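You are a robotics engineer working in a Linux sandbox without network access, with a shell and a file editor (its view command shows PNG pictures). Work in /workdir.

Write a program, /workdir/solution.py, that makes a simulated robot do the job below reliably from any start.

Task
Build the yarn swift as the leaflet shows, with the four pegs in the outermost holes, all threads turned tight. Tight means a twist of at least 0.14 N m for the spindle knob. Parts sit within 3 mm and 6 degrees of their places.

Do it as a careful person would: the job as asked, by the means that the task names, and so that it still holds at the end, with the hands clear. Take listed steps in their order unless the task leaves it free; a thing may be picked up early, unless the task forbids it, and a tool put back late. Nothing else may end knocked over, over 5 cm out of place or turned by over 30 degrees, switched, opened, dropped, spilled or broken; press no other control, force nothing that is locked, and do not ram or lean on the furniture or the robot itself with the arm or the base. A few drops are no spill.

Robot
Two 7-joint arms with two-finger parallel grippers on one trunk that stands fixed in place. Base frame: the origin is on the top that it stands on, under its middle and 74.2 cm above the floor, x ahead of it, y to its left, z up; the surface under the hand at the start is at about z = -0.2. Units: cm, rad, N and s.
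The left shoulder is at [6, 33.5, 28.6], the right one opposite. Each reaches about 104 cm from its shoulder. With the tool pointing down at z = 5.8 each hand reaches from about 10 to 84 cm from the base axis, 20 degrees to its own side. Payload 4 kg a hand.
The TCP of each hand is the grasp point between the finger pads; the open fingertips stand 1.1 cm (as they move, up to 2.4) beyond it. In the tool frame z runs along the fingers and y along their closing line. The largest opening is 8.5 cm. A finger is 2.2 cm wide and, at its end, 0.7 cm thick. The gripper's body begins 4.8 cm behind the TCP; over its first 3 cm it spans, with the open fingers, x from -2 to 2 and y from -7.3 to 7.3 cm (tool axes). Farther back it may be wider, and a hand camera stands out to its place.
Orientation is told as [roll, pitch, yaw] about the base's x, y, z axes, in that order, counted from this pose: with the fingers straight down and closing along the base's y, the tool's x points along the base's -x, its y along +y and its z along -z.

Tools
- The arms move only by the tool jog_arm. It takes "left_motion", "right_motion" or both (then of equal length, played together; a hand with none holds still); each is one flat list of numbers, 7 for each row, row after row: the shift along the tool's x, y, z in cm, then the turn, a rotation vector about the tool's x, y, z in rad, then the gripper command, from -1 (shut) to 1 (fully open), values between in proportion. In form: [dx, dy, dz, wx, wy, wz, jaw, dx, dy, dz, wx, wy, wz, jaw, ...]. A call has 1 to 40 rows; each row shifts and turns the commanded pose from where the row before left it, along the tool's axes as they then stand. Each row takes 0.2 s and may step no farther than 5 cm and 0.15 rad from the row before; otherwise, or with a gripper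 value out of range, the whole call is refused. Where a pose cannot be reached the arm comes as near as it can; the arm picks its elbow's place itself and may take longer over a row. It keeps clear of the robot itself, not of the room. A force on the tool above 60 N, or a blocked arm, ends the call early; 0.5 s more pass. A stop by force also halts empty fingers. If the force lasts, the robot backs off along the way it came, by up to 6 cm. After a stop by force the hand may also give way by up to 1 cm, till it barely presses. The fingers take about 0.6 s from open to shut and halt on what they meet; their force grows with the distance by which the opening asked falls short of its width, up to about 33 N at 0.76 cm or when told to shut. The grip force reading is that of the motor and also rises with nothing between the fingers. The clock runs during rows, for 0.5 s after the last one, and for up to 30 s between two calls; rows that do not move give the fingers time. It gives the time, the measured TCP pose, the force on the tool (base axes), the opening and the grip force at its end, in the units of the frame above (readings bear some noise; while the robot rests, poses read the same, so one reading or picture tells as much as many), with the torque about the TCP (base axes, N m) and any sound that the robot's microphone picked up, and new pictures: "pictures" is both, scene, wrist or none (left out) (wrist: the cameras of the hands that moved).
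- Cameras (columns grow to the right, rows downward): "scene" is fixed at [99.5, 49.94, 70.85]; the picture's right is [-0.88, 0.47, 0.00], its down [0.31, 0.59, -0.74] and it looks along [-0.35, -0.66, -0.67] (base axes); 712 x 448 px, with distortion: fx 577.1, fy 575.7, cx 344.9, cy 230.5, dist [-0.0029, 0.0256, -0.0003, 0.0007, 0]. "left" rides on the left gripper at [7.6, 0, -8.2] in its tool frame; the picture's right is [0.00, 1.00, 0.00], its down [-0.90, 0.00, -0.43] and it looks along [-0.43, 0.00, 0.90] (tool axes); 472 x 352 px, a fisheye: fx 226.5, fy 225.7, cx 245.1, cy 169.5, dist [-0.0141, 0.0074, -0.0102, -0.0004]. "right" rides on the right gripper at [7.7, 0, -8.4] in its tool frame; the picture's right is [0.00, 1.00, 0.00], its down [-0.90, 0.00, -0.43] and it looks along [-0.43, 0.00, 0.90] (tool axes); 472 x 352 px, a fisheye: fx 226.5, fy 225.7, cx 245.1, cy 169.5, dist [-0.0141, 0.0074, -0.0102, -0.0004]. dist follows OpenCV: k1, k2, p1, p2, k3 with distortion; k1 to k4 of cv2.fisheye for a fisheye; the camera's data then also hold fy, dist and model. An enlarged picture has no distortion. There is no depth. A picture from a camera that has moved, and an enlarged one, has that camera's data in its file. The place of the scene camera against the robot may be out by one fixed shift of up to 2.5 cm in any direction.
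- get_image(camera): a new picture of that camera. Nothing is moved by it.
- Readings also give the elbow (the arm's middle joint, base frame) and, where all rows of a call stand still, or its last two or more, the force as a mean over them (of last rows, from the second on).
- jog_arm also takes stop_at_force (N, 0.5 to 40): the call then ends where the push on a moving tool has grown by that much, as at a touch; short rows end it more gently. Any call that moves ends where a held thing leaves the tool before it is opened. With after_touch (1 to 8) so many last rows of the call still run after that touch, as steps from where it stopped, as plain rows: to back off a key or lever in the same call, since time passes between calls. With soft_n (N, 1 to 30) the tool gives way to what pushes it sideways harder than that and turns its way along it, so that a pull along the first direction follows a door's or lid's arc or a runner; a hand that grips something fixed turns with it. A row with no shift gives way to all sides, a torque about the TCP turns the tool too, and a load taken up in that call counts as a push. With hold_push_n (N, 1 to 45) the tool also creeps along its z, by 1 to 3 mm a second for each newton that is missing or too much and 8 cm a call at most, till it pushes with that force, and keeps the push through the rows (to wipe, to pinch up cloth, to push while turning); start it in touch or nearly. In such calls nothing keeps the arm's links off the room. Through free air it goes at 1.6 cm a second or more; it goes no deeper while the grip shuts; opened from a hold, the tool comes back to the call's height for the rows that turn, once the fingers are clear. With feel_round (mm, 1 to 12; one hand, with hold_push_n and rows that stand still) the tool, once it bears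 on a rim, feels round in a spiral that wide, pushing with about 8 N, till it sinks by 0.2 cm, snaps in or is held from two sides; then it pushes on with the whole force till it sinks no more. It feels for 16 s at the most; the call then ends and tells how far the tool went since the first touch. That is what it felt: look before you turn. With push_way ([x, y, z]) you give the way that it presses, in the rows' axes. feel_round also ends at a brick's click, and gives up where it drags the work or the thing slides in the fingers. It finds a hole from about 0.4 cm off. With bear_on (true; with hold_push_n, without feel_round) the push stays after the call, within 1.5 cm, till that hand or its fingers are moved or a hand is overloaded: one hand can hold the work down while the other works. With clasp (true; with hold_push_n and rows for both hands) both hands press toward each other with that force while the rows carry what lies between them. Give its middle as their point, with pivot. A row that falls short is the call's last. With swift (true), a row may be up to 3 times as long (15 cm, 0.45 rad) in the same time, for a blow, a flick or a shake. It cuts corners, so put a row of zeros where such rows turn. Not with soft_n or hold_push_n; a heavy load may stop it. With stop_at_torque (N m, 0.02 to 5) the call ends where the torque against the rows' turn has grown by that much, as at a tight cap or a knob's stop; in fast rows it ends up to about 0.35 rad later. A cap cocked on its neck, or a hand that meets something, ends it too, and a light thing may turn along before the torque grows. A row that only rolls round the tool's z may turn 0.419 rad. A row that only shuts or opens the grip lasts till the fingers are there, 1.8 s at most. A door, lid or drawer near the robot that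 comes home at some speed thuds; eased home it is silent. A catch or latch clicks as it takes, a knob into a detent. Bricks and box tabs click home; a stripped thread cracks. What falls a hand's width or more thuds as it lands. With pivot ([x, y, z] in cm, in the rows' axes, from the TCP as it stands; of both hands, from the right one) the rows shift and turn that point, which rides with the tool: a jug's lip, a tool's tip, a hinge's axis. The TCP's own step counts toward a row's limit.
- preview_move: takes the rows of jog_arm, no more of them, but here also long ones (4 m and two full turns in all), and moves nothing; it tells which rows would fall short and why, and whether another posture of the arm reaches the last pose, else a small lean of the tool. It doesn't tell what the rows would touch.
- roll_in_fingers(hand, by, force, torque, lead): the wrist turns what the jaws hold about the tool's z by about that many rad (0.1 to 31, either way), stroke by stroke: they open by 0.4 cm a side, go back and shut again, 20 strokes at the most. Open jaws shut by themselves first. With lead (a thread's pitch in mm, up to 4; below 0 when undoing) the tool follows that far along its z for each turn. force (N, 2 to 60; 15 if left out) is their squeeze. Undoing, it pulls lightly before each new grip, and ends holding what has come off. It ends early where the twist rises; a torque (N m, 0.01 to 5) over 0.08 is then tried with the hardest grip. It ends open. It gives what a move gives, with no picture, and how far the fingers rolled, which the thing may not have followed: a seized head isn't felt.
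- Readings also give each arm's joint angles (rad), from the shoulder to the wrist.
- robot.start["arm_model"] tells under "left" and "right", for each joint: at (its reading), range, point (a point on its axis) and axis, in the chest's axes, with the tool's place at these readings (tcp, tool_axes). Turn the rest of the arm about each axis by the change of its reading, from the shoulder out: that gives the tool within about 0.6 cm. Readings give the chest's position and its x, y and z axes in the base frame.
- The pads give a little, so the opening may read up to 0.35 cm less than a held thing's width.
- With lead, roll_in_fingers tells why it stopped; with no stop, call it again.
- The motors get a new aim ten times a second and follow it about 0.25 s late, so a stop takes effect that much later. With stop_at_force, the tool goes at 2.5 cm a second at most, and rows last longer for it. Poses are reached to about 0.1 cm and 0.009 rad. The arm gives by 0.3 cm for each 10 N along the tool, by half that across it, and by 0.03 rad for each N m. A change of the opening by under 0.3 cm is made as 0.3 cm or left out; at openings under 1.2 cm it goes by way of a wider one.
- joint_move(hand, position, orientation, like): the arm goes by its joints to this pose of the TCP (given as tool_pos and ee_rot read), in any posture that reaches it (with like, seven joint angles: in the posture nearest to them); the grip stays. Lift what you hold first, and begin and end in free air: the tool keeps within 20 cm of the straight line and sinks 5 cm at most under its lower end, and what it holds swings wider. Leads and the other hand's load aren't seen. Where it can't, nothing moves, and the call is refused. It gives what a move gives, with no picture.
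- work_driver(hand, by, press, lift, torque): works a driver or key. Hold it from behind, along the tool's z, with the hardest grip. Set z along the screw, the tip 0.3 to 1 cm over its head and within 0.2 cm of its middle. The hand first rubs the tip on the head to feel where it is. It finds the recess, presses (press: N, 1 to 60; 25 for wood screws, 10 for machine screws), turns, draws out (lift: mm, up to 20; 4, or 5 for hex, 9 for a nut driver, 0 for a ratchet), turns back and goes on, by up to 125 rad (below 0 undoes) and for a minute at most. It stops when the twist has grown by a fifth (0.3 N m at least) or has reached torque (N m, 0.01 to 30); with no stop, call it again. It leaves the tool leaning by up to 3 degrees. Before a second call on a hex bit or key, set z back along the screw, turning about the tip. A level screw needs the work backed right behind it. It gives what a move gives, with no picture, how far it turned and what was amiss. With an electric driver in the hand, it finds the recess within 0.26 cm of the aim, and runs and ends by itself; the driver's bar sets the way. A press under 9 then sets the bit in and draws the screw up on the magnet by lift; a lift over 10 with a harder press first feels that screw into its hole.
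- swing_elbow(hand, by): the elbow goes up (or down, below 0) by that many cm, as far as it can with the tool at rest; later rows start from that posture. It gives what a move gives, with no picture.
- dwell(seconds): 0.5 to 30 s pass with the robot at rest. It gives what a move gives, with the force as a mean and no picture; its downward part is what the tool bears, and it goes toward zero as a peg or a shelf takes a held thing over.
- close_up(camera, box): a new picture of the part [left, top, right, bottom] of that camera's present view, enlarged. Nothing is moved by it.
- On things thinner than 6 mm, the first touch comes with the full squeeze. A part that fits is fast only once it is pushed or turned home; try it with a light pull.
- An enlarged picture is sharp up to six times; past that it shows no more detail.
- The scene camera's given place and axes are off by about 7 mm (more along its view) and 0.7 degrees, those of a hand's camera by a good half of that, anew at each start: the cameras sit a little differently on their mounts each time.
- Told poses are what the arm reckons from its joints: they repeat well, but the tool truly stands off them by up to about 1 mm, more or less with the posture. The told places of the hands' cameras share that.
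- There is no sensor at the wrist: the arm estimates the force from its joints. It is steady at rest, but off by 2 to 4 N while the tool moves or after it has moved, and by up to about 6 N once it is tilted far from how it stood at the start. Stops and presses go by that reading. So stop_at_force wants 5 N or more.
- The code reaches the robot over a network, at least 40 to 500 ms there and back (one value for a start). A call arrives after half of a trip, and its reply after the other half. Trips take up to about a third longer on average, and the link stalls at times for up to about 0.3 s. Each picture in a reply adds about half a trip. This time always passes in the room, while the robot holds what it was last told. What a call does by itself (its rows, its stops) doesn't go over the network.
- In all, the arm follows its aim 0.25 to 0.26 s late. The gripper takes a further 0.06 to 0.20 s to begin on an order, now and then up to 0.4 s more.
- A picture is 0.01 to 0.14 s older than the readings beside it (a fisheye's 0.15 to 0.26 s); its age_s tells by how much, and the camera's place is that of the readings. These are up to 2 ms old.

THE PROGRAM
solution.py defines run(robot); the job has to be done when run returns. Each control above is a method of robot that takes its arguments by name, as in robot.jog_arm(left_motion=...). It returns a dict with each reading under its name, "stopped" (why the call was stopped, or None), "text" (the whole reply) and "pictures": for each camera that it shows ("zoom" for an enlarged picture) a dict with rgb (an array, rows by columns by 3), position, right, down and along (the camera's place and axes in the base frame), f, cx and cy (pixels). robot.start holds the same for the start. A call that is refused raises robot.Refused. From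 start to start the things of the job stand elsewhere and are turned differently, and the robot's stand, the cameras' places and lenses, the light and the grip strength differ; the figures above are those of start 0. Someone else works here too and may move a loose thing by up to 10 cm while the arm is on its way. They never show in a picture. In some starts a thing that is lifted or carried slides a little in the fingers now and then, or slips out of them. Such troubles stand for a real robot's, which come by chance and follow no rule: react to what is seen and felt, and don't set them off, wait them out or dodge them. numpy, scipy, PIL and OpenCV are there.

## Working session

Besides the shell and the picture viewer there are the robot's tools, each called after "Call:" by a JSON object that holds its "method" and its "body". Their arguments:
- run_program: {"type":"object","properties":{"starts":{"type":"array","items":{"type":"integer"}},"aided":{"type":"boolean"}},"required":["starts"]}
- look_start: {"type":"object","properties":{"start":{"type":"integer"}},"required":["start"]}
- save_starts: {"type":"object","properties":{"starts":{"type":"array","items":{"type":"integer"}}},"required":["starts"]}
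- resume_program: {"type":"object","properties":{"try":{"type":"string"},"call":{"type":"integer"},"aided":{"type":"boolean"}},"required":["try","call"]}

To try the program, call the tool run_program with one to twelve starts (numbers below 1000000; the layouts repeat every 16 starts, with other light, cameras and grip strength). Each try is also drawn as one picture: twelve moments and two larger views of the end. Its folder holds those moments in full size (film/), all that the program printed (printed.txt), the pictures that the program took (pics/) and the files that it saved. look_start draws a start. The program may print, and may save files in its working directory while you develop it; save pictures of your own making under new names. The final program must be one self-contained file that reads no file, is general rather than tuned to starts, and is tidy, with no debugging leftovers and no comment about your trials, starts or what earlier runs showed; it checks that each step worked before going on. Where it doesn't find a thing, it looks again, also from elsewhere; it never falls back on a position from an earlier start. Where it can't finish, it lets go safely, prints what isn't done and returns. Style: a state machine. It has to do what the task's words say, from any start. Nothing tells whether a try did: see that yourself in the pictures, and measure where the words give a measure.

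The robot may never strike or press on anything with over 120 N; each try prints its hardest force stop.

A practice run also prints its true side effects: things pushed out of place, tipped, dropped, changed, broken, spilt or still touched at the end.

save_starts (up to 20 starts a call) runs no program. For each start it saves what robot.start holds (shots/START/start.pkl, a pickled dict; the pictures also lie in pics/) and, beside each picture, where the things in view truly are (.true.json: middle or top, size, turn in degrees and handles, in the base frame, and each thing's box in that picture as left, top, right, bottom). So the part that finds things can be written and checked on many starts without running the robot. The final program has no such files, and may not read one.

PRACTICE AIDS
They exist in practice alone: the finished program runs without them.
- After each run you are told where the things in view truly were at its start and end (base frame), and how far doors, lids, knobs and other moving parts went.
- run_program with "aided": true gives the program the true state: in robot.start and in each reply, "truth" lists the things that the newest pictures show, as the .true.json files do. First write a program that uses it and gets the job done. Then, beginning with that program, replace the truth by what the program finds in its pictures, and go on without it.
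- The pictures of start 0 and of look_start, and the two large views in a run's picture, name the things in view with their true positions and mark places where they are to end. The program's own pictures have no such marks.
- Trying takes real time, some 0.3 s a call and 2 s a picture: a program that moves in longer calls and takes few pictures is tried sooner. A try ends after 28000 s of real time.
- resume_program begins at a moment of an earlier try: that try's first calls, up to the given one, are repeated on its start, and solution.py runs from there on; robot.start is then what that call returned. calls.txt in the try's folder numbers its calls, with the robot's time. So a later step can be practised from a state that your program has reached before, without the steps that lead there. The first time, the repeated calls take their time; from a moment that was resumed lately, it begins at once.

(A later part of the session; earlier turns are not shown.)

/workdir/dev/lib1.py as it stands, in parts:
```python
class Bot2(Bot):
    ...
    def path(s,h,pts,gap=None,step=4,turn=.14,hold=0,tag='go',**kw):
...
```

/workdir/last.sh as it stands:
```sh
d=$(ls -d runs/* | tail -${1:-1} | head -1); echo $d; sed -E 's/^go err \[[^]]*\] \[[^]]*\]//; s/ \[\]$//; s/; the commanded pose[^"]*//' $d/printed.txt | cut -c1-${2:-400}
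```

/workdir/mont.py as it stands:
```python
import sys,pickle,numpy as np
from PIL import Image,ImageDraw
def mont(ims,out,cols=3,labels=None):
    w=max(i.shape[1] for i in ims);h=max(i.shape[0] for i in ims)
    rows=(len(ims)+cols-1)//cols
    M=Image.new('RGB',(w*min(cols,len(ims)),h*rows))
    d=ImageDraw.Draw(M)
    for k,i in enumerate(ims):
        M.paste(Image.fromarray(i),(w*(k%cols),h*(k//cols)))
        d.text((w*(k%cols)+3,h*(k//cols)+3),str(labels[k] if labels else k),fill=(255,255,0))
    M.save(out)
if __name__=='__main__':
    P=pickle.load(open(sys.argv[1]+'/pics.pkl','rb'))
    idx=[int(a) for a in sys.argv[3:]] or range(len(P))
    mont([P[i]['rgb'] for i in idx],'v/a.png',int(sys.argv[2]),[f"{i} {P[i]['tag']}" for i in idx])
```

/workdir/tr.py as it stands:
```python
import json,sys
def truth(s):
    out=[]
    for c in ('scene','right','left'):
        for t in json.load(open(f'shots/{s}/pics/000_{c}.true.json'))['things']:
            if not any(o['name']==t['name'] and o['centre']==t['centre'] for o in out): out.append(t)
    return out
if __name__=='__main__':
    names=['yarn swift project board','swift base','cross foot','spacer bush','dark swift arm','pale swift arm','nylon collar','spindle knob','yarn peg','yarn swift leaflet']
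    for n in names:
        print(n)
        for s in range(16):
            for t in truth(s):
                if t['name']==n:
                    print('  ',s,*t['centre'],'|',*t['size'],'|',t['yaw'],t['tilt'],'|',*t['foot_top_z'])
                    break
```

```bash
cd /workdir; ./last.sh 1 300 | sed 's/M \[[^]]*\]//' | grep -v "22.[78], 6.4"; python3 mont.py runs/012_start14 4 1 2 3 4 5 6 7 13
```

```text
runs/012_start14
 t 177.7 [58.12, 1.73, 11.83] [0.002, -0.002, -3.1] F [-0.6, -0.7, 1.4]  gap 3.16 35.1
 t 179.0 [58.12, 1.75, 11.83] [0.0, -0.002, -3.1] F [-0.1, -0.1, 1.6]  gap 5.0 0.1
 t 180.2 [58.08, 1.72, 19.91] [0.0, 0.0, -3.098] F [1.3, 1.0, 0.6]  gap 5.0 0.1
 t 184.5 [60.05, -25.08, 20.04] [0.002, 0.002, -1.002] F [-0.3, 1.0, -0.2]  gap 5.0 0.0
 t 187.5 [57.96, 22.04, 21.99] [0.0, 0.0, 0.0] F [-0.1, 0.6, -0.8]  gap 8.53 0.1
 t 190.2 [74.2, 14.14, 12.08] [-0.002, 0.002, -0.002] F [-0.5, -0.2, -0.2]  gap 4.05 0.0
 t 193.1 [67.93, 22.67, 15.53] [-0.002, 0.002, -0.002] F [-0.8, 0.2, -0.1]  gap 4.52 0.1
 t 198.1 [67.93, 22.61, 8.37] [-0.004, 0.0, -0.002] F [0.7, -0.9, -1.4]  gap 4.52 0.0
 t 199.6 [67.92, 22.7, 8.29] [-0.004, 0.002, -0.002] F [0.4, -0.2, -1.6]  gap 1.39 34.7
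 t 202.2 [67.95, 22.73, 10.86] [-0.004, 0.0, -0.002] F [0.1, 0.2, -1.8]  gap 1.39 34.6
 t 204.9 [67.9, 22.74, 20.3] [-0.002, 0.002, -0.002] F [-0.4, -0.6, 0.2]  gap 1.39 34.5
      yarn peg [67.9, 22.8, 18.4] 90.0 0 [13.1, 23.6] {}
 t 209.1 [70.25, 14.09, 20.26] [-0.002, 0.002, -0.002] F [0.0, 0.7, -1.0]  gap 1.39 34.9
 t 211.4 [70.29, 14.1, 14.87] [-0.002, 0.002, -0.002] F [-0.7, -0.7, -0.4]  gap 1.39 34.9
      yarn peg [70.3, 14.1, 12.9] 90.0 0 [7.7, 18.2] {}
      pale swift arm [57.9, 1.7, 6.1] 45.0 0 [5.2, 7.1] {}
 t 215.4 [70.3, 14.02, 12.38] [-0.004, 0.002, -0.002] F [0.0, 1.1, 2.0]  gap 1.39 34.9
      yarn peg [70.3, 14.0, 10.4] 90.0 0 [5.2, 15.7] {}
      pale swift arm [58.0, 1.7, 6.3] 45.0 7 [3.1, 9.5] {}
      dark swift arm [57.9, 1.7, 6.2] 135.0 1 [5.2, 7.2] {}
      swift base [58.0, 1.8, 5.0] 90.0 0 [0.7, 9.4] {}
 t 217.4 [70.28, 14.06, 12.29] [-0.004, 0.002, -0.002] F [1.6, 1.7, -0.6]  gap 4.49 0.0
 t 219.4 [70.28, 14.22, 20.23] [-0.004, 0.002, -0.002] F [-1.1, -0.3, 1.4]  gap 4.49 0.0
      yarn peg [67.4, 9.1, 8.1] -47.0 91 [6.5, 9.6] {}
      pale swift arm [58.0, 1.7, 6.1] 44.0 0 [5.2, 7.1] {}
      dark swift arm [57.9, 1.7, 6.2] 134.0 0 [5.2, 7.1] {}
      swift base [58.0, 1.8, 5.0] 90.0 0 [0.7, 9.4] {}
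 t 222.8 [49.83, 14.03, 22.05] [0.0, -0.002, -0.002] F [-0.9, 1.0, -0.1]  gap 4.49 0.1
 t 225.0 [49.8, 14.09, 12.1] [0.0, -0.002, -0.002] F [-0.8, -0.6, 0.3]  gap 4.01 0.0
 t 228.0 [61.29, 22.67, 15.68] [0.0, 0.0, -0.002] F [-0.5, 0.2, -0.9]  gap 4.49 0.0
 t 231.1 [61.3, 22.69, 11.36] [0.0, 0.0, -0.002] F [-0.9, -0.7, 1.2]  gap 4.49 0.0
 t 233.8 [61.33, 22.75, 11.42] [-0.003, 0.0, -0.003] F [-1.1, -1.8, 2.4]  gap 1.77 34.8
 t 236.5 [61.33, 22.78, 13.93] [0.0, -0.002, -0.002] F [-1.0, 1.0, -0.8]  gap 1.77 34.7
 t 238.4 [61.32, 22.77, 23.44] [0.0, 0.0, -0.002] F [-0.1, 1.1, -0.8]  gap 1.77 35.0
      yarn peg [67.4, 9.1, 8.1] -47.0 91 [6.5, 9.6] {}
      yarn peg [61.3, 22.8, 18.3] 90.0 0 [13.0, 23.6] {}
 t 243.2 [45.74, 14.1, 23.31] [0.0, -0.002, -0.002] F [0.7, 0.7, -1.5]  gap 1.77 34.6
 t 244.7 [45.68, 14.08, 17.85] [0.0, -0.002, -0.002] F [0.4, 0.7, -1.8]  gap 1.77 34.5
      yarn peg [67.4, 9.1, 8.1] -47.0 91 [6.5, 9.6] {}
      yarn peg [45.7, 14.1, 12.8] 90.0 0 [7.6, 18.1] {}
      pale swift arm [58.0, 1.7, 6.1] 44.0 0 [5.2, 7.1] {}
 t 248.8 [45.76, 14.1, 15.64] [0.0, 0.0, -0.002] F [-0.4, -0.4, 0.6]  gap 1.77 34.7 ["stopped in row 13 (left hand): the force on the tool changed by as much as was asked"]
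      yarn peg [66.1, 10.9, 1.7] 147.0 91 [0.3, 3.0] {}
      yarn peg [45.7, 14.1, 10.6] 90.0 0 [5.3, 15.9] {}
      pale swift arm [57.9, 1.7, 6.3] 44.0 6 [5.1, 7.5] {}
      dark swift arm [57.9, 1.8, 6.3] 134.0 6 [3.3, 9.3] {}
      swift base [57.9, 1.8, 5.0] 90.0 0 [0.7, 9.4] {}
 t 250.6 [45.75, 14.1, 15.63] [0.0, 0.0, -0.002] F [-0.4, -0.3, -0.9]  gap 4.49 0.1 ['heard: thud']
 t 252.0 [45.72, 14.08, 23.64] [-0.002, -0.002, -0.002] F [-0.8, 1.4, -1.6]  gap 4.49 0.1
      yarn peg [66.1, 10.9, 1.7] 147.0 91 [0.3, 3.0] {}
      yarn peg [55.6, 17.4, 1.7] -90.0 91 [0.2, 3.2] {}
      pale swift arm [57.9, 1.7, 6.1] 44.0 0 [5.2, 7.1] {}
      dark swift arm [57.9, 1.7, 6.2] 135.0 0 [5.2, 7.1] {}
      swift base [57.9, 1.8, 5.0] 90.0 0 [0.7, 9.4] {}
 t 253.8 [49.76, 14.04, 21.89] [0.0, 0.002, -0.001] F [-0.9, -0.4, 0.2]  gap 4.49 0.0
```

View /workdir/v/a.png

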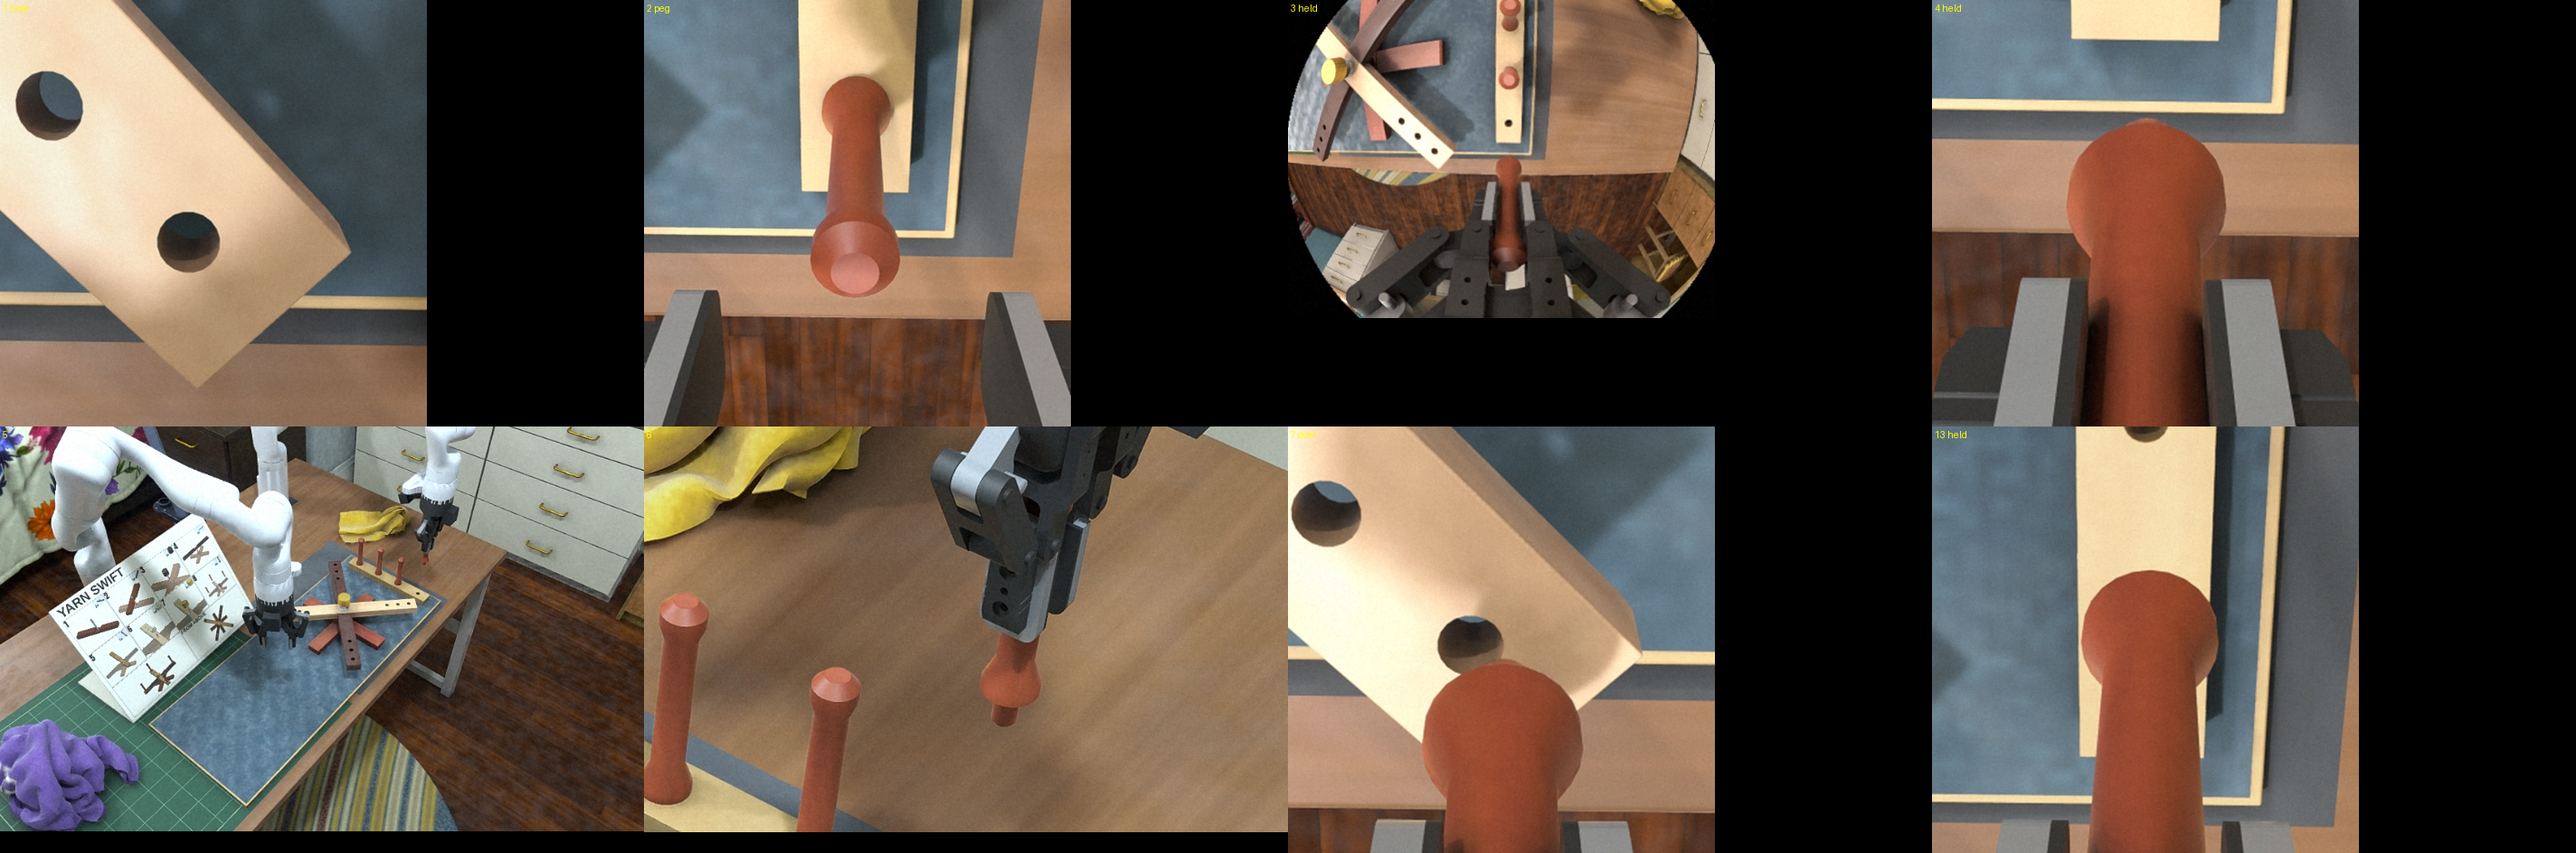

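```bash
cd /workdir; mkdir -p src
cat > src/a_head.py <<'E'
"""Build the yarn swift of the leaflet.

Order: cross foot, spacer bush, dark arm, pale arm, collar, knob, four pegs.

The hand cameras are calibrated on the board's felt. Parts are found in views from
above and measured by fitting their edges, both where they lie and in the fingers.
Lengths are in cm, angles in rad; a pose is a 4 x 4 matrix in the base frame.
"""
from dataclasses import dataclass
from itertools import product

import cv2
import numpy as np
from scipy.optimize import least_squares
from scipy.spatial.transform import Rotation

# ---------------------------------------------------------------- geometry

X, Y, Z = np.eye(3)


def pose(place=(0, 0, 0), turn=(0, 0, 0)):
    """A pose from a place and a rotation vector or matrix."""
    out = np.eye(4)
    out[:3, :3] = turn if np.ndim(turn) == 2 else cv2.Rodrigues(np.array(turn, float))[0]
    out[:3, 3] = place
    return out


def inverse(frame):
    return pose(-frame[:3, 3] @ frame[:3, :3], frame[:3, :3].T)


def apply(frame, points):
    return points @ frame[:3, :3].T + frame[:3, 3]


def shifted(frame, by):
    return pose(by) @ frame


def rotvec(frame):
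    return Rotation.from_matrix(frame[:3, :3]).as_rotvec()


def norm(v):
    return np.sqrt(np.sum(np.square(v), axis=-1))


def unit(v):
    return v / (norm(v)[..., None] + 1e-12)


def compass(angle):
    return np.stack([np.cos(angle), np.sin(angle), np.zeros_like(angle)], -1)


def bearing(v):
    return np.arctan2(v[1], v[0])


def wrap(angle, period=2 * np.pi):
    return (angle + period / 2) % period - period / 2


def swing(a, b):
    """The shortest rotation vector that takes direction a to direction b."""
    axis = np.cross(a, b)
    return unit(axis) * np.arctan2(norm(axis), a @ b)


def tilt(frame):
    return np.arccos(np.clip(frame[2, 2], -1, 1))


def at_height(place, z):
    return np.array([place[0], place[1], z], float)


def tool_pose(place, heading, lean=0.0):
    """The camera side faces `heading`; the fingers lean that way from straight down."""
    ahead = compass(heading)
    x = np.cos(lean) * ahead + np.sin(lean) * Z
    z = np.sin(lean) * ahead - np.cos(lean) * Z
    return pose(place, np.column_stack([x, np.cross(z, x), z]))


E
cat > src/c_view.py <<'E'
# ---------------------------------------------------------------- pictures

class View:
    """A hand camera's picture. `fix` corrects the told pose of the camera."""

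    def __init__(self, picture, fix, tool, gap):
        self.rgb = picture["rgb"].astype(np.float32)
        axes = np.column_stack([picture[k] for k in ("right", "down", "along")])
        self.told = pose(picture["position"], Rotation.from_matrix(axes).as_matrix())
        self.pose = self.told @ fix
        self.focal = np.array([picture["f"], picture.get("fy", picture["f"])])
        self.centre = np.array([picture["cx"], picture["cy"]])
        self.fisheye = picture["dist"] if picture.get("model") == "fisheye" else None
        self.tool, self.gap = tool, gap

    def project(self, points):
        """Pixels of points, and which of them lie within the picture."""
        local = apply(inverse(self.pose), np.asarray(points, float))
        off_axis = norm(local[..., :2]) + 1e-9
        angle = np.arctan2(off_axis, local[..., 2])
        if self.fisheye is None:
            radius = np.tan(np.minimum(angle, 1.4))
        else:
            a = np.minimum(angle, 1.3)
            radius = a * (1 + a * a * np.polyval(self.fisheye[::-1], a * a))
        pixels = self.centre + self.focal * local[..., :2] * (radius / off_axis)[..., None]
        size = np.array(self.rgb.shape[1::-1])
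        return pixels, (angle < 1.02) & np.all((pixels > 2) & (pixels < size - 3), axis=-1)

    def sample(self, pixels, image=None):
        return cv2.remap(self.rgb if image is None else image, pixels.astype(np.float32), None,
                         cv2.INTER_LINEAR, borderMode=cv2.BORDER_REPLICATE)

    @cached_property
    def open_area(self):
        """1 where the picture shows something other than the hand itself."""
        mask = np.ones(self.rgb.shape[:2], np.uint8)
        for middle, half in hand_boxes(self.gap)[:-2]:
            pixels, _ = self.project(apply(self.tool, middle + half * BOX_GRID))
            cv2.fillConvexPoly(mask, cv2.convexHull(pixels.round().astype(np.int32)), 0)
        return mask

    def shows(self, points):
        """Pixels of points, and which are neither outside the picture nor behind the hand."""
        pixels, inside = self.project(points)
        index = np.where(inside[..., None], pixels, 0).astype(int)
        return pixels, inside & (self.open_area[index[..., 1], index[..., 0]] > 0)

    def from_above(self, points):
        """The picture redrawn on a grid of points, and where that is valid."""
        pixels, valid = self.shows(points)
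        return self.sample(pixels), valid


def grid(frame, half_x, half_y, step):
    """Points on the x-y plane of a frame: rows along y, columns along x."""
    x, y = np.meshgrid(np.arange(-half_x, half_x, step), np.arange(-half_y, half_y, step))
    return apply(frame, np.dstack([x, y, np.zeros_like(x)]))


def blur(image, sigma):
    return cv2.GaussianBlur(np.asarray(image, np.float32), (0, 0), sigma)


E
sed -i 's/^from itertools import product/from functools import cached_property\nfrom itertools import product/' src/a_head.py
cat > src/b_shapes.py <<'E'
BOX_GRID = np.array(list(product(np.linspace(-1, 1, 5), repeat=3)))


def fingertip(gap):
    """How far the fingertips stand beyond the TCP."""
    return np.sqrt(5.715 ** 2 - (gap / 2 - 0.55) ** 2) - 3.255


def hand_boxes(gap):
    """The hand as boxes (middle, half size) in the tool frame; camera and wrist come last."""
    tip, side = fingertip(gap), gap / 2
    spans = [((-1.1, 1.1), (side, side + 0.75), (tip - 1.8, tip)),
             ((-1.1, 1.1), (side, side + 1.4), (tip - 3.8, tip - 1.8)),
             ((-1.9, 1.9), (side + 0.1, side + 2.4), (tip - 5.0, tip - 3.8)),
             ((-1.9, 1.9), (side * 0.6 + 0.4, side + 3.3), (tip - 6.5, tip - 5.0))]
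    spans += [(x, (-y[1], -y[0]), z) for x, y, z in spans]
    spans += [((-2.0, 2.0), (-6.4, 6.4), (-8.0, -4.8)),
              ((3.0, 9.5), (-3.0, 3.0), (-13.0, -7.5)),
              ((-4.2, 4.2), (-5.0, 5.0), (-26.0, -8.0))]
    return [(np.mean(s, 1), np.ptp(s, axis=1) / 2) for s in np.array(spans)]


E
cat > dev/common.py <<'E'
import glob,pickle,sys,time,json
import numpy as np
sys.path.insert(0,'/workdir')
np.set_printoptions(precision=3,suppress=True,linewidth=170)
for f in sorted(glob.glob('/workdir/src/*.py')):
    exec(compile(open(f).read(),f,'exec'),globals())
from mont import mont
from tr import truth
from PIL import Image
def rpose(r,h): return pose(r[h+'_tool_pos'],Rotation.from_euler('xyz',r[h+'_ee_rot']).as_matrix()@np.diag([-1.,1,-1]))
def u8(x): return np.clip(x,0,255).astype(np.uint8)
E
cat > dev/t1.py <<'E'
exec(open('/workdir/dev/common.py').read())
ims=[]
for s in range(16):
    d=pickle.load(open(f'shots/{s}/start.pkl','rb'))
    G=grid(pose((55,0,.5),(0,0,np.pi/2)),70,45,.4)
    acc=0;W=1e-6
    for h in('left','right'):
        v=View(d['pictures'][h],np.eye(4),rpose(d,h),8.5)
        im,ok=v.from_above(G); w=ok/norm(G-v.pose[:3,3])**8*1e14
        acc=acc+im*w[...,None];W=W+w
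    ims.append(u8(acc/W[...,None]))
mont(ims,'v/a.png',4)
E
python3 dev/t1.py
```

```text
(no output)
```

View /workdir/v/a.png

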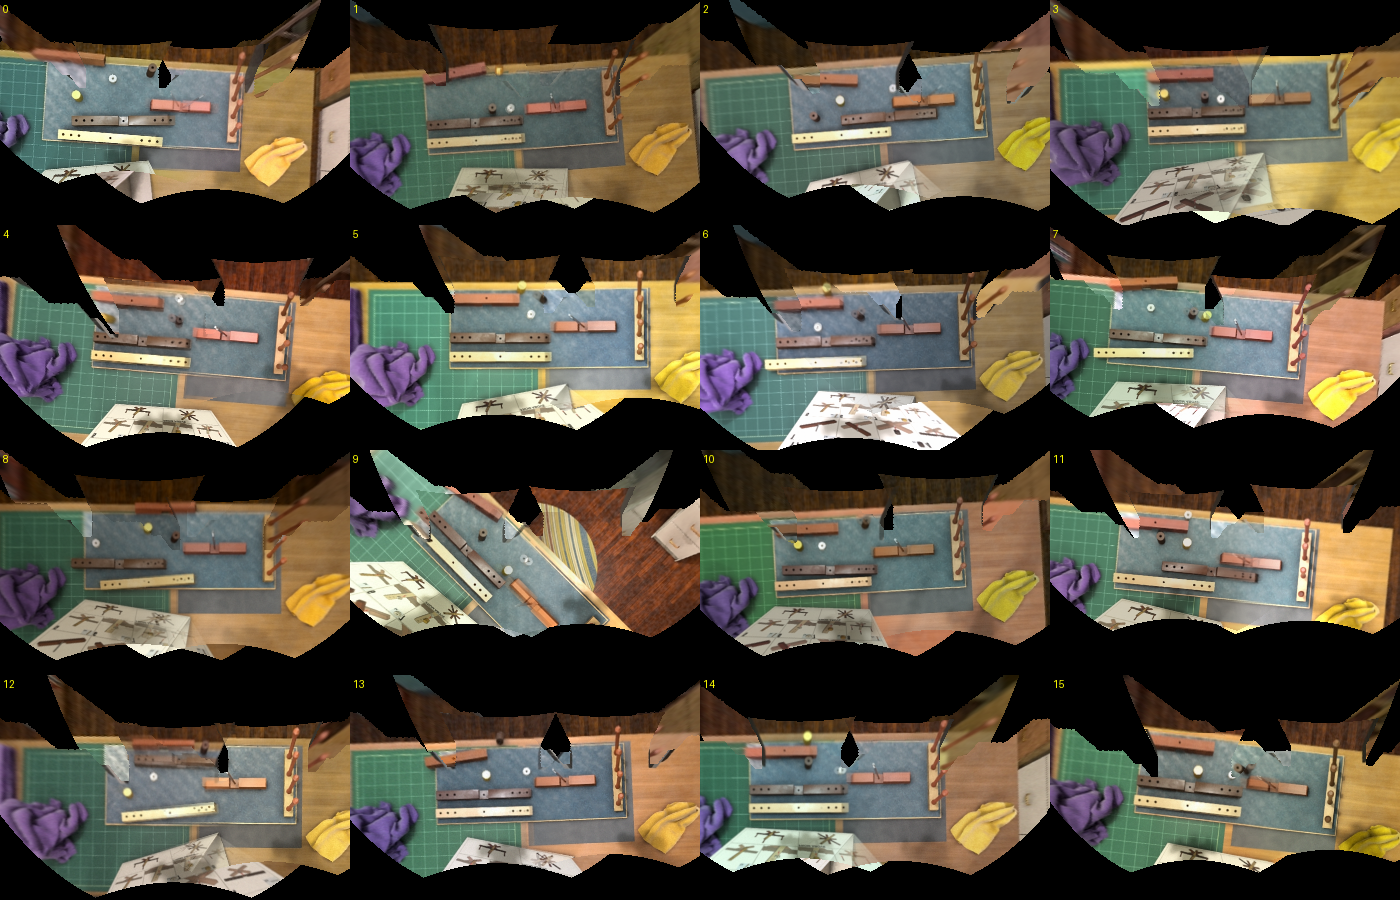

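Call:
{"method": "save_starts", "body": {"starts": [16,17,18,19,20,21,22,23,24,25,26,27,28,29,30,31,41,57,73,89]}}

```text
shots/16: start.pkl, pics/000_scene.true.json, pics/000_right.true.json, pics/000_left.true.json
shots/17: start.pkl, pics/000_scene.true.json, pics/000_right.true.json, pics/000_left.true.json
shots/18: start.pkl, pics/000_scene.true.json, pics/000_right.true.json, pics/000_left.true.json
shots/19: start.pkl, pics/000_scene.true.json, pics/000_right.true.json, pics/000_left.true.json
shots/20: start.pkl, pics/000_scene.true.json, pics/000_right.true.json, pics/000_left.true.json
shots/21: start.pkl, pics/000_scene.true.json, pics/000_right.true.json, pics/000_left.true.json
shots/22: start.pkl, pics/000_scene.true.json, pics/000_right.true.json, pics/000_left.true.json
shots/23: start.pkl, pics/000_scene.true.json, pics/000_right.true.json, pics/000_left.true.json
shots/24: start.pkl, pics/000_scene.true.json, pics/000_right.true.json, pics/000_left.true.json
shots/25: start.pkl, pics/000_scene.true.json, pics/000_right.true.json, pics/000_left.true.json
shots/26: start.pkl, pics/000_scene.true.json, pics/000_right.true.json, pics/000_left.true.json
shots/27: start.pkl, pics/000_scene.true.json, pics/000_right.true.json, pics/000_left.true.json
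shots/28: start.pkl, pics/000_scene.true.json, pics/000_right.true.json, pics/000_left.true.json
shots/29: start.pkl, pics/000_scene.true.json, pics/000_right.true.json, pics/000_left.true.json
shots/30: start.pkl, pics/000_scene.true.json, pics/000_right.true.json, pics/000_left.true.json
shots/31: start.pkl, pics/000_scene.true.json, pics/000_right.true.json, pics/000_left.true.json
shots/41: start.pkl, pics/000_scene.true.json, pics/000_right.true.json, pics/000_left.true.json
shots/57: start.pkl, pics/000_scene.true.json, pics/000_right.true.json, pics/000_left.true.json
shots/73: start.pkl, pics/000_scene.true.json, pics/000_right.true.json, pics/000_left.true.json
shots/89: start.pkl, pics/000_scene.true.json, pics/000_right.true.json, pics/000_left.true.json
```

```bash
cd /workdir && ls -la . src dev runs shots | head -120 && cat src/*.py
```

```text
.:
total 60
drwxr-xr-x  9 agent agent 4096 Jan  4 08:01 .
drwxr-xr-x 22 root  root  4096 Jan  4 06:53 ..
drwxr-xr-x  2 agent agent 4096 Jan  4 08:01 dev
-rwxr-xr-x  1 agent agent  173 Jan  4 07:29 last.sh
-rw-r--r--  1 agent agent  713 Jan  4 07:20 mont.py
drwxr-xr-x  2 agent agent 4096 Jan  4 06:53 pics
drwxr-xr-x 13 agent agent 4096 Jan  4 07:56 runs
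drwxr-xr-x 38 agent agent 4096 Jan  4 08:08 shots
-rw-r--r--  1 agent agent 7428 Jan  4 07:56 solution.py
drwxr-xr-x  2 agent agent 4096 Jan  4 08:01 src
drwxr-xr-x  3 agent agent 4096 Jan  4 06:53 start0
-rw-r--r--  1 agent agent  739 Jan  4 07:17 tr.py
drwxr-xr-x  2 agent agent 4096 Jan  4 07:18 v

dev:
total 44
drwxr-xr-x 2 agent agent 4096 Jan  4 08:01 .
drwxr-xr-x 9 agent agent 4096 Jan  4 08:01 ..
-rw-r--r-- 1 agent agent  482 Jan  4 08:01 common.py
-rw-r--r-- 1 agent agent 1190 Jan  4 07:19 e1.py
-rw-r--r-- 1 agent agent  753 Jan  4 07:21 e2.py
-rw-r--r-- 1 agent agent 2315 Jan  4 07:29 e3.py
-rw-r--r-- 1 agent agent 1258 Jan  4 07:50 e4.py
-rw-r--r-- 1 agent agent 1670 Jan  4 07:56 e5.py
-rw-r--r-- 1 agent agent 2549 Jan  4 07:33 lib0.py
-rw-r--r-- 1 agent agent 3209 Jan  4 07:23 lib1.py
-rw-r--r-- 1 agent agent  440 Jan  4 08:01 t1.py

runs:
total 52
drwxr-xr-x 13 agent agent 4096 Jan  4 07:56 .
drwxr-xr-x  9 agent agent 4096 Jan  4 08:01 ..
drwxr-xr-x  4 agent agent 4096 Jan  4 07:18 002_start4
drwxr-xr-x  4 agent agent 4096 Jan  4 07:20 003_start14
drwxr-xr-x  4 agent agent 4096 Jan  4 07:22 004_start14
drwxr-xr-x  4 agent agent 4096 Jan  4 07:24 005_start14
drwxr-xr-x  4 agent agent 4096 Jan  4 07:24 006_start14
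drwxr-xr-x  4 agent agent 4096 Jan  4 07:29 007_start14
drwxr-xr-x  4 agent agent 4096 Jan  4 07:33 008_start14
drwxr-xr-x  4 agent agent 4096 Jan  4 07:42 009_start14
drwxr-xr-x  4 agent agent 4096 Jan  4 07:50 010_start14
drwxr-xr-x  4 agent agent 4096 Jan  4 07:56 011_start14
drwxr-xr-x  4 agent agent 4096 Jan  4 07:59 012_start14

shots:
total 152
drwxr-xr-x 38 agent agent 4096 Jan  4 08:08 .
drwxr-xr-x  9 agent agent 4096 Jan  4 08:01 ..
drwxr-xr-x  3 agent agent 4096 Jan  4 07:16 0
drwxr-xr-x  3 agent agent 4096 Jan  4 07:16 1
drwxr-xr-x  3 agent agent 4096 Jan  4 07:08 10
drwxr-xr-x  3 agent agent 4096 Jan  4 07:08 11
drwxr-xr-x  3 agent agent 4096 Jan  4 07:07 12
drwxr-xr-x  3 agent agent 4096 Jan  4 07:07 13
drwxr-xr-x  3 agent agent 4096 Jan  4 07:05 14
drwxr-xr-x  3 agent agent 4096 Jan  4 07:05 15
drwxr-xr-x  3 agent agent 4096 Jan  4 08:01 16
drwxr-xr-x  3 agent agent 4096 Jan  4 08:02 17
drwxr-xr-x  3 agent agent 4096 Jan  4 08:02 18
drwxr-xr-x  3 agent agent 4096 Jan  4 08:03 19
drwxr-xr-x  3 agent agent 4096 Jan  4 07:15 2
drwxr-xr-x  3 agent agent 4096 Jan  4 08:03 20
drwxr-xr-x  3 agent agent 4096 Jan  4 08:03 21
drwxr-xr-x  3 agent agent 4096 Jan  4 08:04 22
drwxr-xr-x  3 agent agent 4096 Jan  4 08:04 23
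drwxr-xr-x  3 agent agent 4096 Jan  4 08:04 24
drwxr-xr-x  3 agent agent 4096 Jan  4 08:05 25
drwxr-xr-x  3 agent agent 4096 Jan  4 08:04 26
drwxr-xr-x  3 agent agent 4096 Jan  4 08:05 27
drwxr-xr-x  3 agent agent 4096 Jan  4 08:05 28
drwxr-xr-x  3 agent agent 4096 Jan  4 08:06 29
drwxr-xr-x  3 agent agent 4096 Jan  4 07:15 3
drwxr-xr-x  3 agent agent 4096 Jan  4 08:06 30
drwxr-xr-x  3 agent agent 4096 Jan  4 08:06 31
drwxr-xr-x  3 agent agent 4096 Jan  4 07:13 4
drwxr-xr-x  3 agent agent 4096 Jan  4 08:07 41
drwxr-xr-x  3 agent agent 4096 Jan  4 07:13 5
drwxr-xr-x  3 agent agent 4096 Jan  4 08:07 57
drwxr-xr-x  3 agent agent 4096 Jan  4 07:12 6
drwxr-xr-x  3 agent agent 4096 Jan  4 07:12 7
drwxr-xr-x  3 agent agent 4096 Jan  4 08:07 73
drwxr-xr-x  3 agent agent 4096 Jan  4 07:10 8
drwxr-xr-x  3 agent agent 4096 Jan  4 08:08 89
drwxr-xr-x  3 agent agent 4096 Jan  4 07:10 9

src:
total 20
drwxr-xr-x 2 agent agent 4096 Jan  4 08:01 .
drwxr-xr-x 9 agent agent 4096 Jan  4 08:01 ..
-rw-r--r-- 1 agent agent 2254 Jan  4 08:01 a_head.py
-rw-r--r-- 1 agent agent  974 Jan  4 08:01 b_shapes.py
-rw-r--r-- 1 agent agent 2993 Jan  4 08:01 c_view.py
"""Build the yarn swift of the leaflet.

Order: cross foot, spacer bush, dark arm, pale arm, collar, knob, four pegs.

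The hand cameras are calibrated on the board's felt. Parts are found in views from
above and measured by fitting their edges, both where they lie and in the fingers.
Lengths are in cm, angles in rad; a pose is a 4 x 4 matrix in the base frame.
"""
from dataclasses import dataclass
from functools import cached_property
from itertools import product

import cv2
import numpy as np
from scipy.optimize import least_squares
from scipy.spatial.transform import Rotation

# ---------------------------------------------------------------- geometry

X, Y, Z = np.eye(3)


def pose(place=(0, 0, 0), turn=(0, 0, 0)):
    """A pose from a place and a rotation vector or matrix."""
    out = np.eye(4)
    out[:3, :3] = turn if np.ndim(turn) == 2 else cv2.Rodrigues(np.array(turn, float))[0]
    out[:3, 3] = place
    return out


def inverse(frame):
    return pose(-frame[:3, 3] @ frame[:3, :3], frame[:3, :3].T)


def apply(frame, points):
    return points @ frame[:3, :3].T + frame[:3, 3]


def shifted(frame, by):
    return pose(by) @ frame


def rotvec(frame):
    return Rotation.from_matrix(frame[:3, :3]).as_rotvec()


def norm(v):
    return np.sqrt(np.sum(np.square(v), axis=-1))


def unit(v):
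    return v / (norm(v)[..., None] + 1e-12)


def compass(angle):
    return np.stack([np.cos(angle), np.sin(angle), np.zeros_like(angle)], -1)


def bearing(v):
    return np.arctan2(v[1], v[0])


def wrap(angle, period=2 * np.pi):
    return (angle + period / 2) % period - period / 2


def swing(a, b):
    """The shortest rotation vector that takes direction a to direction b."""
    axis = np.cross(a, b)
    return unit(axis) * np.arctan2(norm(axis), a @ b)


def tilt(frame):
    return np.arccos(np.clip(frame[2, 2], -1, 1))


def at_height(place, z):
    return np.array([place[0], place[1], z], float)


def tool_pose(place, heading, lean=0.0):
    """The camera side faces `heading`; the fingers lean that way from straight down."""
    ahead = compass(heading)
    x = np.cos(lean) * ahead + np.sin(lean) * Z
    z = np.sin(lean) * ahead - np.cos(lean) * Z
    return pose(place, np.column_stack([x, np.cross(z, x), z]))


BOX_GRID = np.array(list(product(np.linspace(-1, 1, 5), repeat=3)))


def fingertip(gap):
    """How far the fingertips stand beyond the TCP."""
    return np.sqrt(5.715 ** 2 - (gap / 2 - 0.55) ** 2) - 3.255


def hand_boxes(gap):
    """The hand as boxes (middle, half size) in the tool frame; camera and wrist come last."""
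    tip, side = fingertip(gap), gap / 2
    spans = [((-1.1, 1.1), (side, side + 0.75), (tip - 1.8, tip)),
             ((-1.1, 1.1), (side, side + 1.4), (tip - 3.8, tip - 1.8)),
             ((-1.9, 1.9), (side + 0.1, side + 2.4), (tip - 5.0, tip - 3.8)),
             ((-1.9, 1.9), (side * 0.6 + 0.4, side + 3.3), (tip - 6.5, tip - 5.0))]
    spans += [(x, (-y[1], -y[0]), z) for x, y, z in spans]
    spans += [((-2.0, 2.0), (-6.4, 6.4), (-8.0, -4.8)),
              ((3.0, 9.5), (-3.0, 3.0), (-13.0, -7.5)),
              ((-4.2, 4.2), (-5.0, 5.0), (-26.0, -8.0))]
    return [(np.mean(s, 1), np.ptp(s, axis=1) / 2) for s in np.array(spans)]


# ---------------------------------------------------------------- pictures

class View:
    """A hand camera's picture. `fix` corrects the told pose of the camera."""

    def __init__(self, picture, fix, tool, gap):
        self.rgb = picture["rgb"].astype(np.float32)
        axes = np.column_stack([picture[k] for k in ("right", "down", "along")])
        self.told = pose(picture["position"], Rotation.from_matrix(axes).as_matrix())
        self.pose = self.told @ fix
        self.focal = np.array([picture["f"], picture.get("fy", picture["f"])])
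        self.centre = np.array([picture["cx"], picture["cy"]])
        self.fisheye = picture["dist"] if picture.get("model") == "fisheye" else None
        self.tool, self.gap = tool, gap

    def project(self, points):
        """Pixels of points, and which of them lie within the picture."""
        local = apply(inverse(self.pose), np.asarray(points, float))
        off_axis = norm(local[..., :2]) + 1e-9
        angle = np.arctan2(off_axis, local[..., 2])
        if self.fisheye is None:
            radius = np.tan(np.minimum(angle, 1.4))
        else:
            a = np.minimum(angle, 1.3)
            radius = a * (1 + a * a * np.polyval(self.fisheye[::-1], a * a))
        pixels = self.centre + self.focal * local[..., :2] * (radius / off_axis)[..., None]
        size = np.array(self.rgb.shape[1::-1])
        return pixels, (angle < 1.02) & np.all((pixels > 2) & (pixels < size - 3), axis=-1)

    def sample(self, pixels, image=None):
        return cv2.remap(self.rgb if image is None else image, pixels.astype(np.float32), None,
                         cv2.INTER_LINEAR, borderMode=cv2.BORDER_REPLICATE)

    @cached_property
    def open_area(self):
        """1 where the picture shows something other than the hand itself."""
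        mask = np.ones(self.rgb.shape[:2], np.uint8)
        for middle, half in hand_boxes(self.gap)[:-2]:
            pixels, _ = self.project(apply(self.tool, middle + half * BOX_GRID))
            cv2.fillConvexPoly(mask, cv2.convexHull(pixels.round().astype(np.int32)), 0)
        return mask

    def shows(self, points):
        """Pixels of points, and which are neither outside the picture nor behind the hand."""
        pixels, inside = self.project(points)
        index = np.where(inside[..., None], pixels, 0).astype(int)
        return pixels, inside & (self.open_area[index[..., 1], index[..., 0]] > 0)

    def from_above(self, points):
        """The picture redrawn on a grid of points, and where that is valid."""
        pixels, valid = self.shows(points)
        return self.sample(pixels), valid


def grid(frame, half_x, half_y, step):
    """Points on the x-y plane of a frame: rows along y, columns along x."""
    x, y = np.meshgrid(np.arange(-half_x, half_x, step), np.arange(-half_y, half_y, step))
    return apply(frame, np.dstack([x, y, np.zeros_like(x)]))


def blur(image, sigma):
    return cv2.GaussianBlur(np.asarray(image, np.float32), (0, 0), sigma)
```

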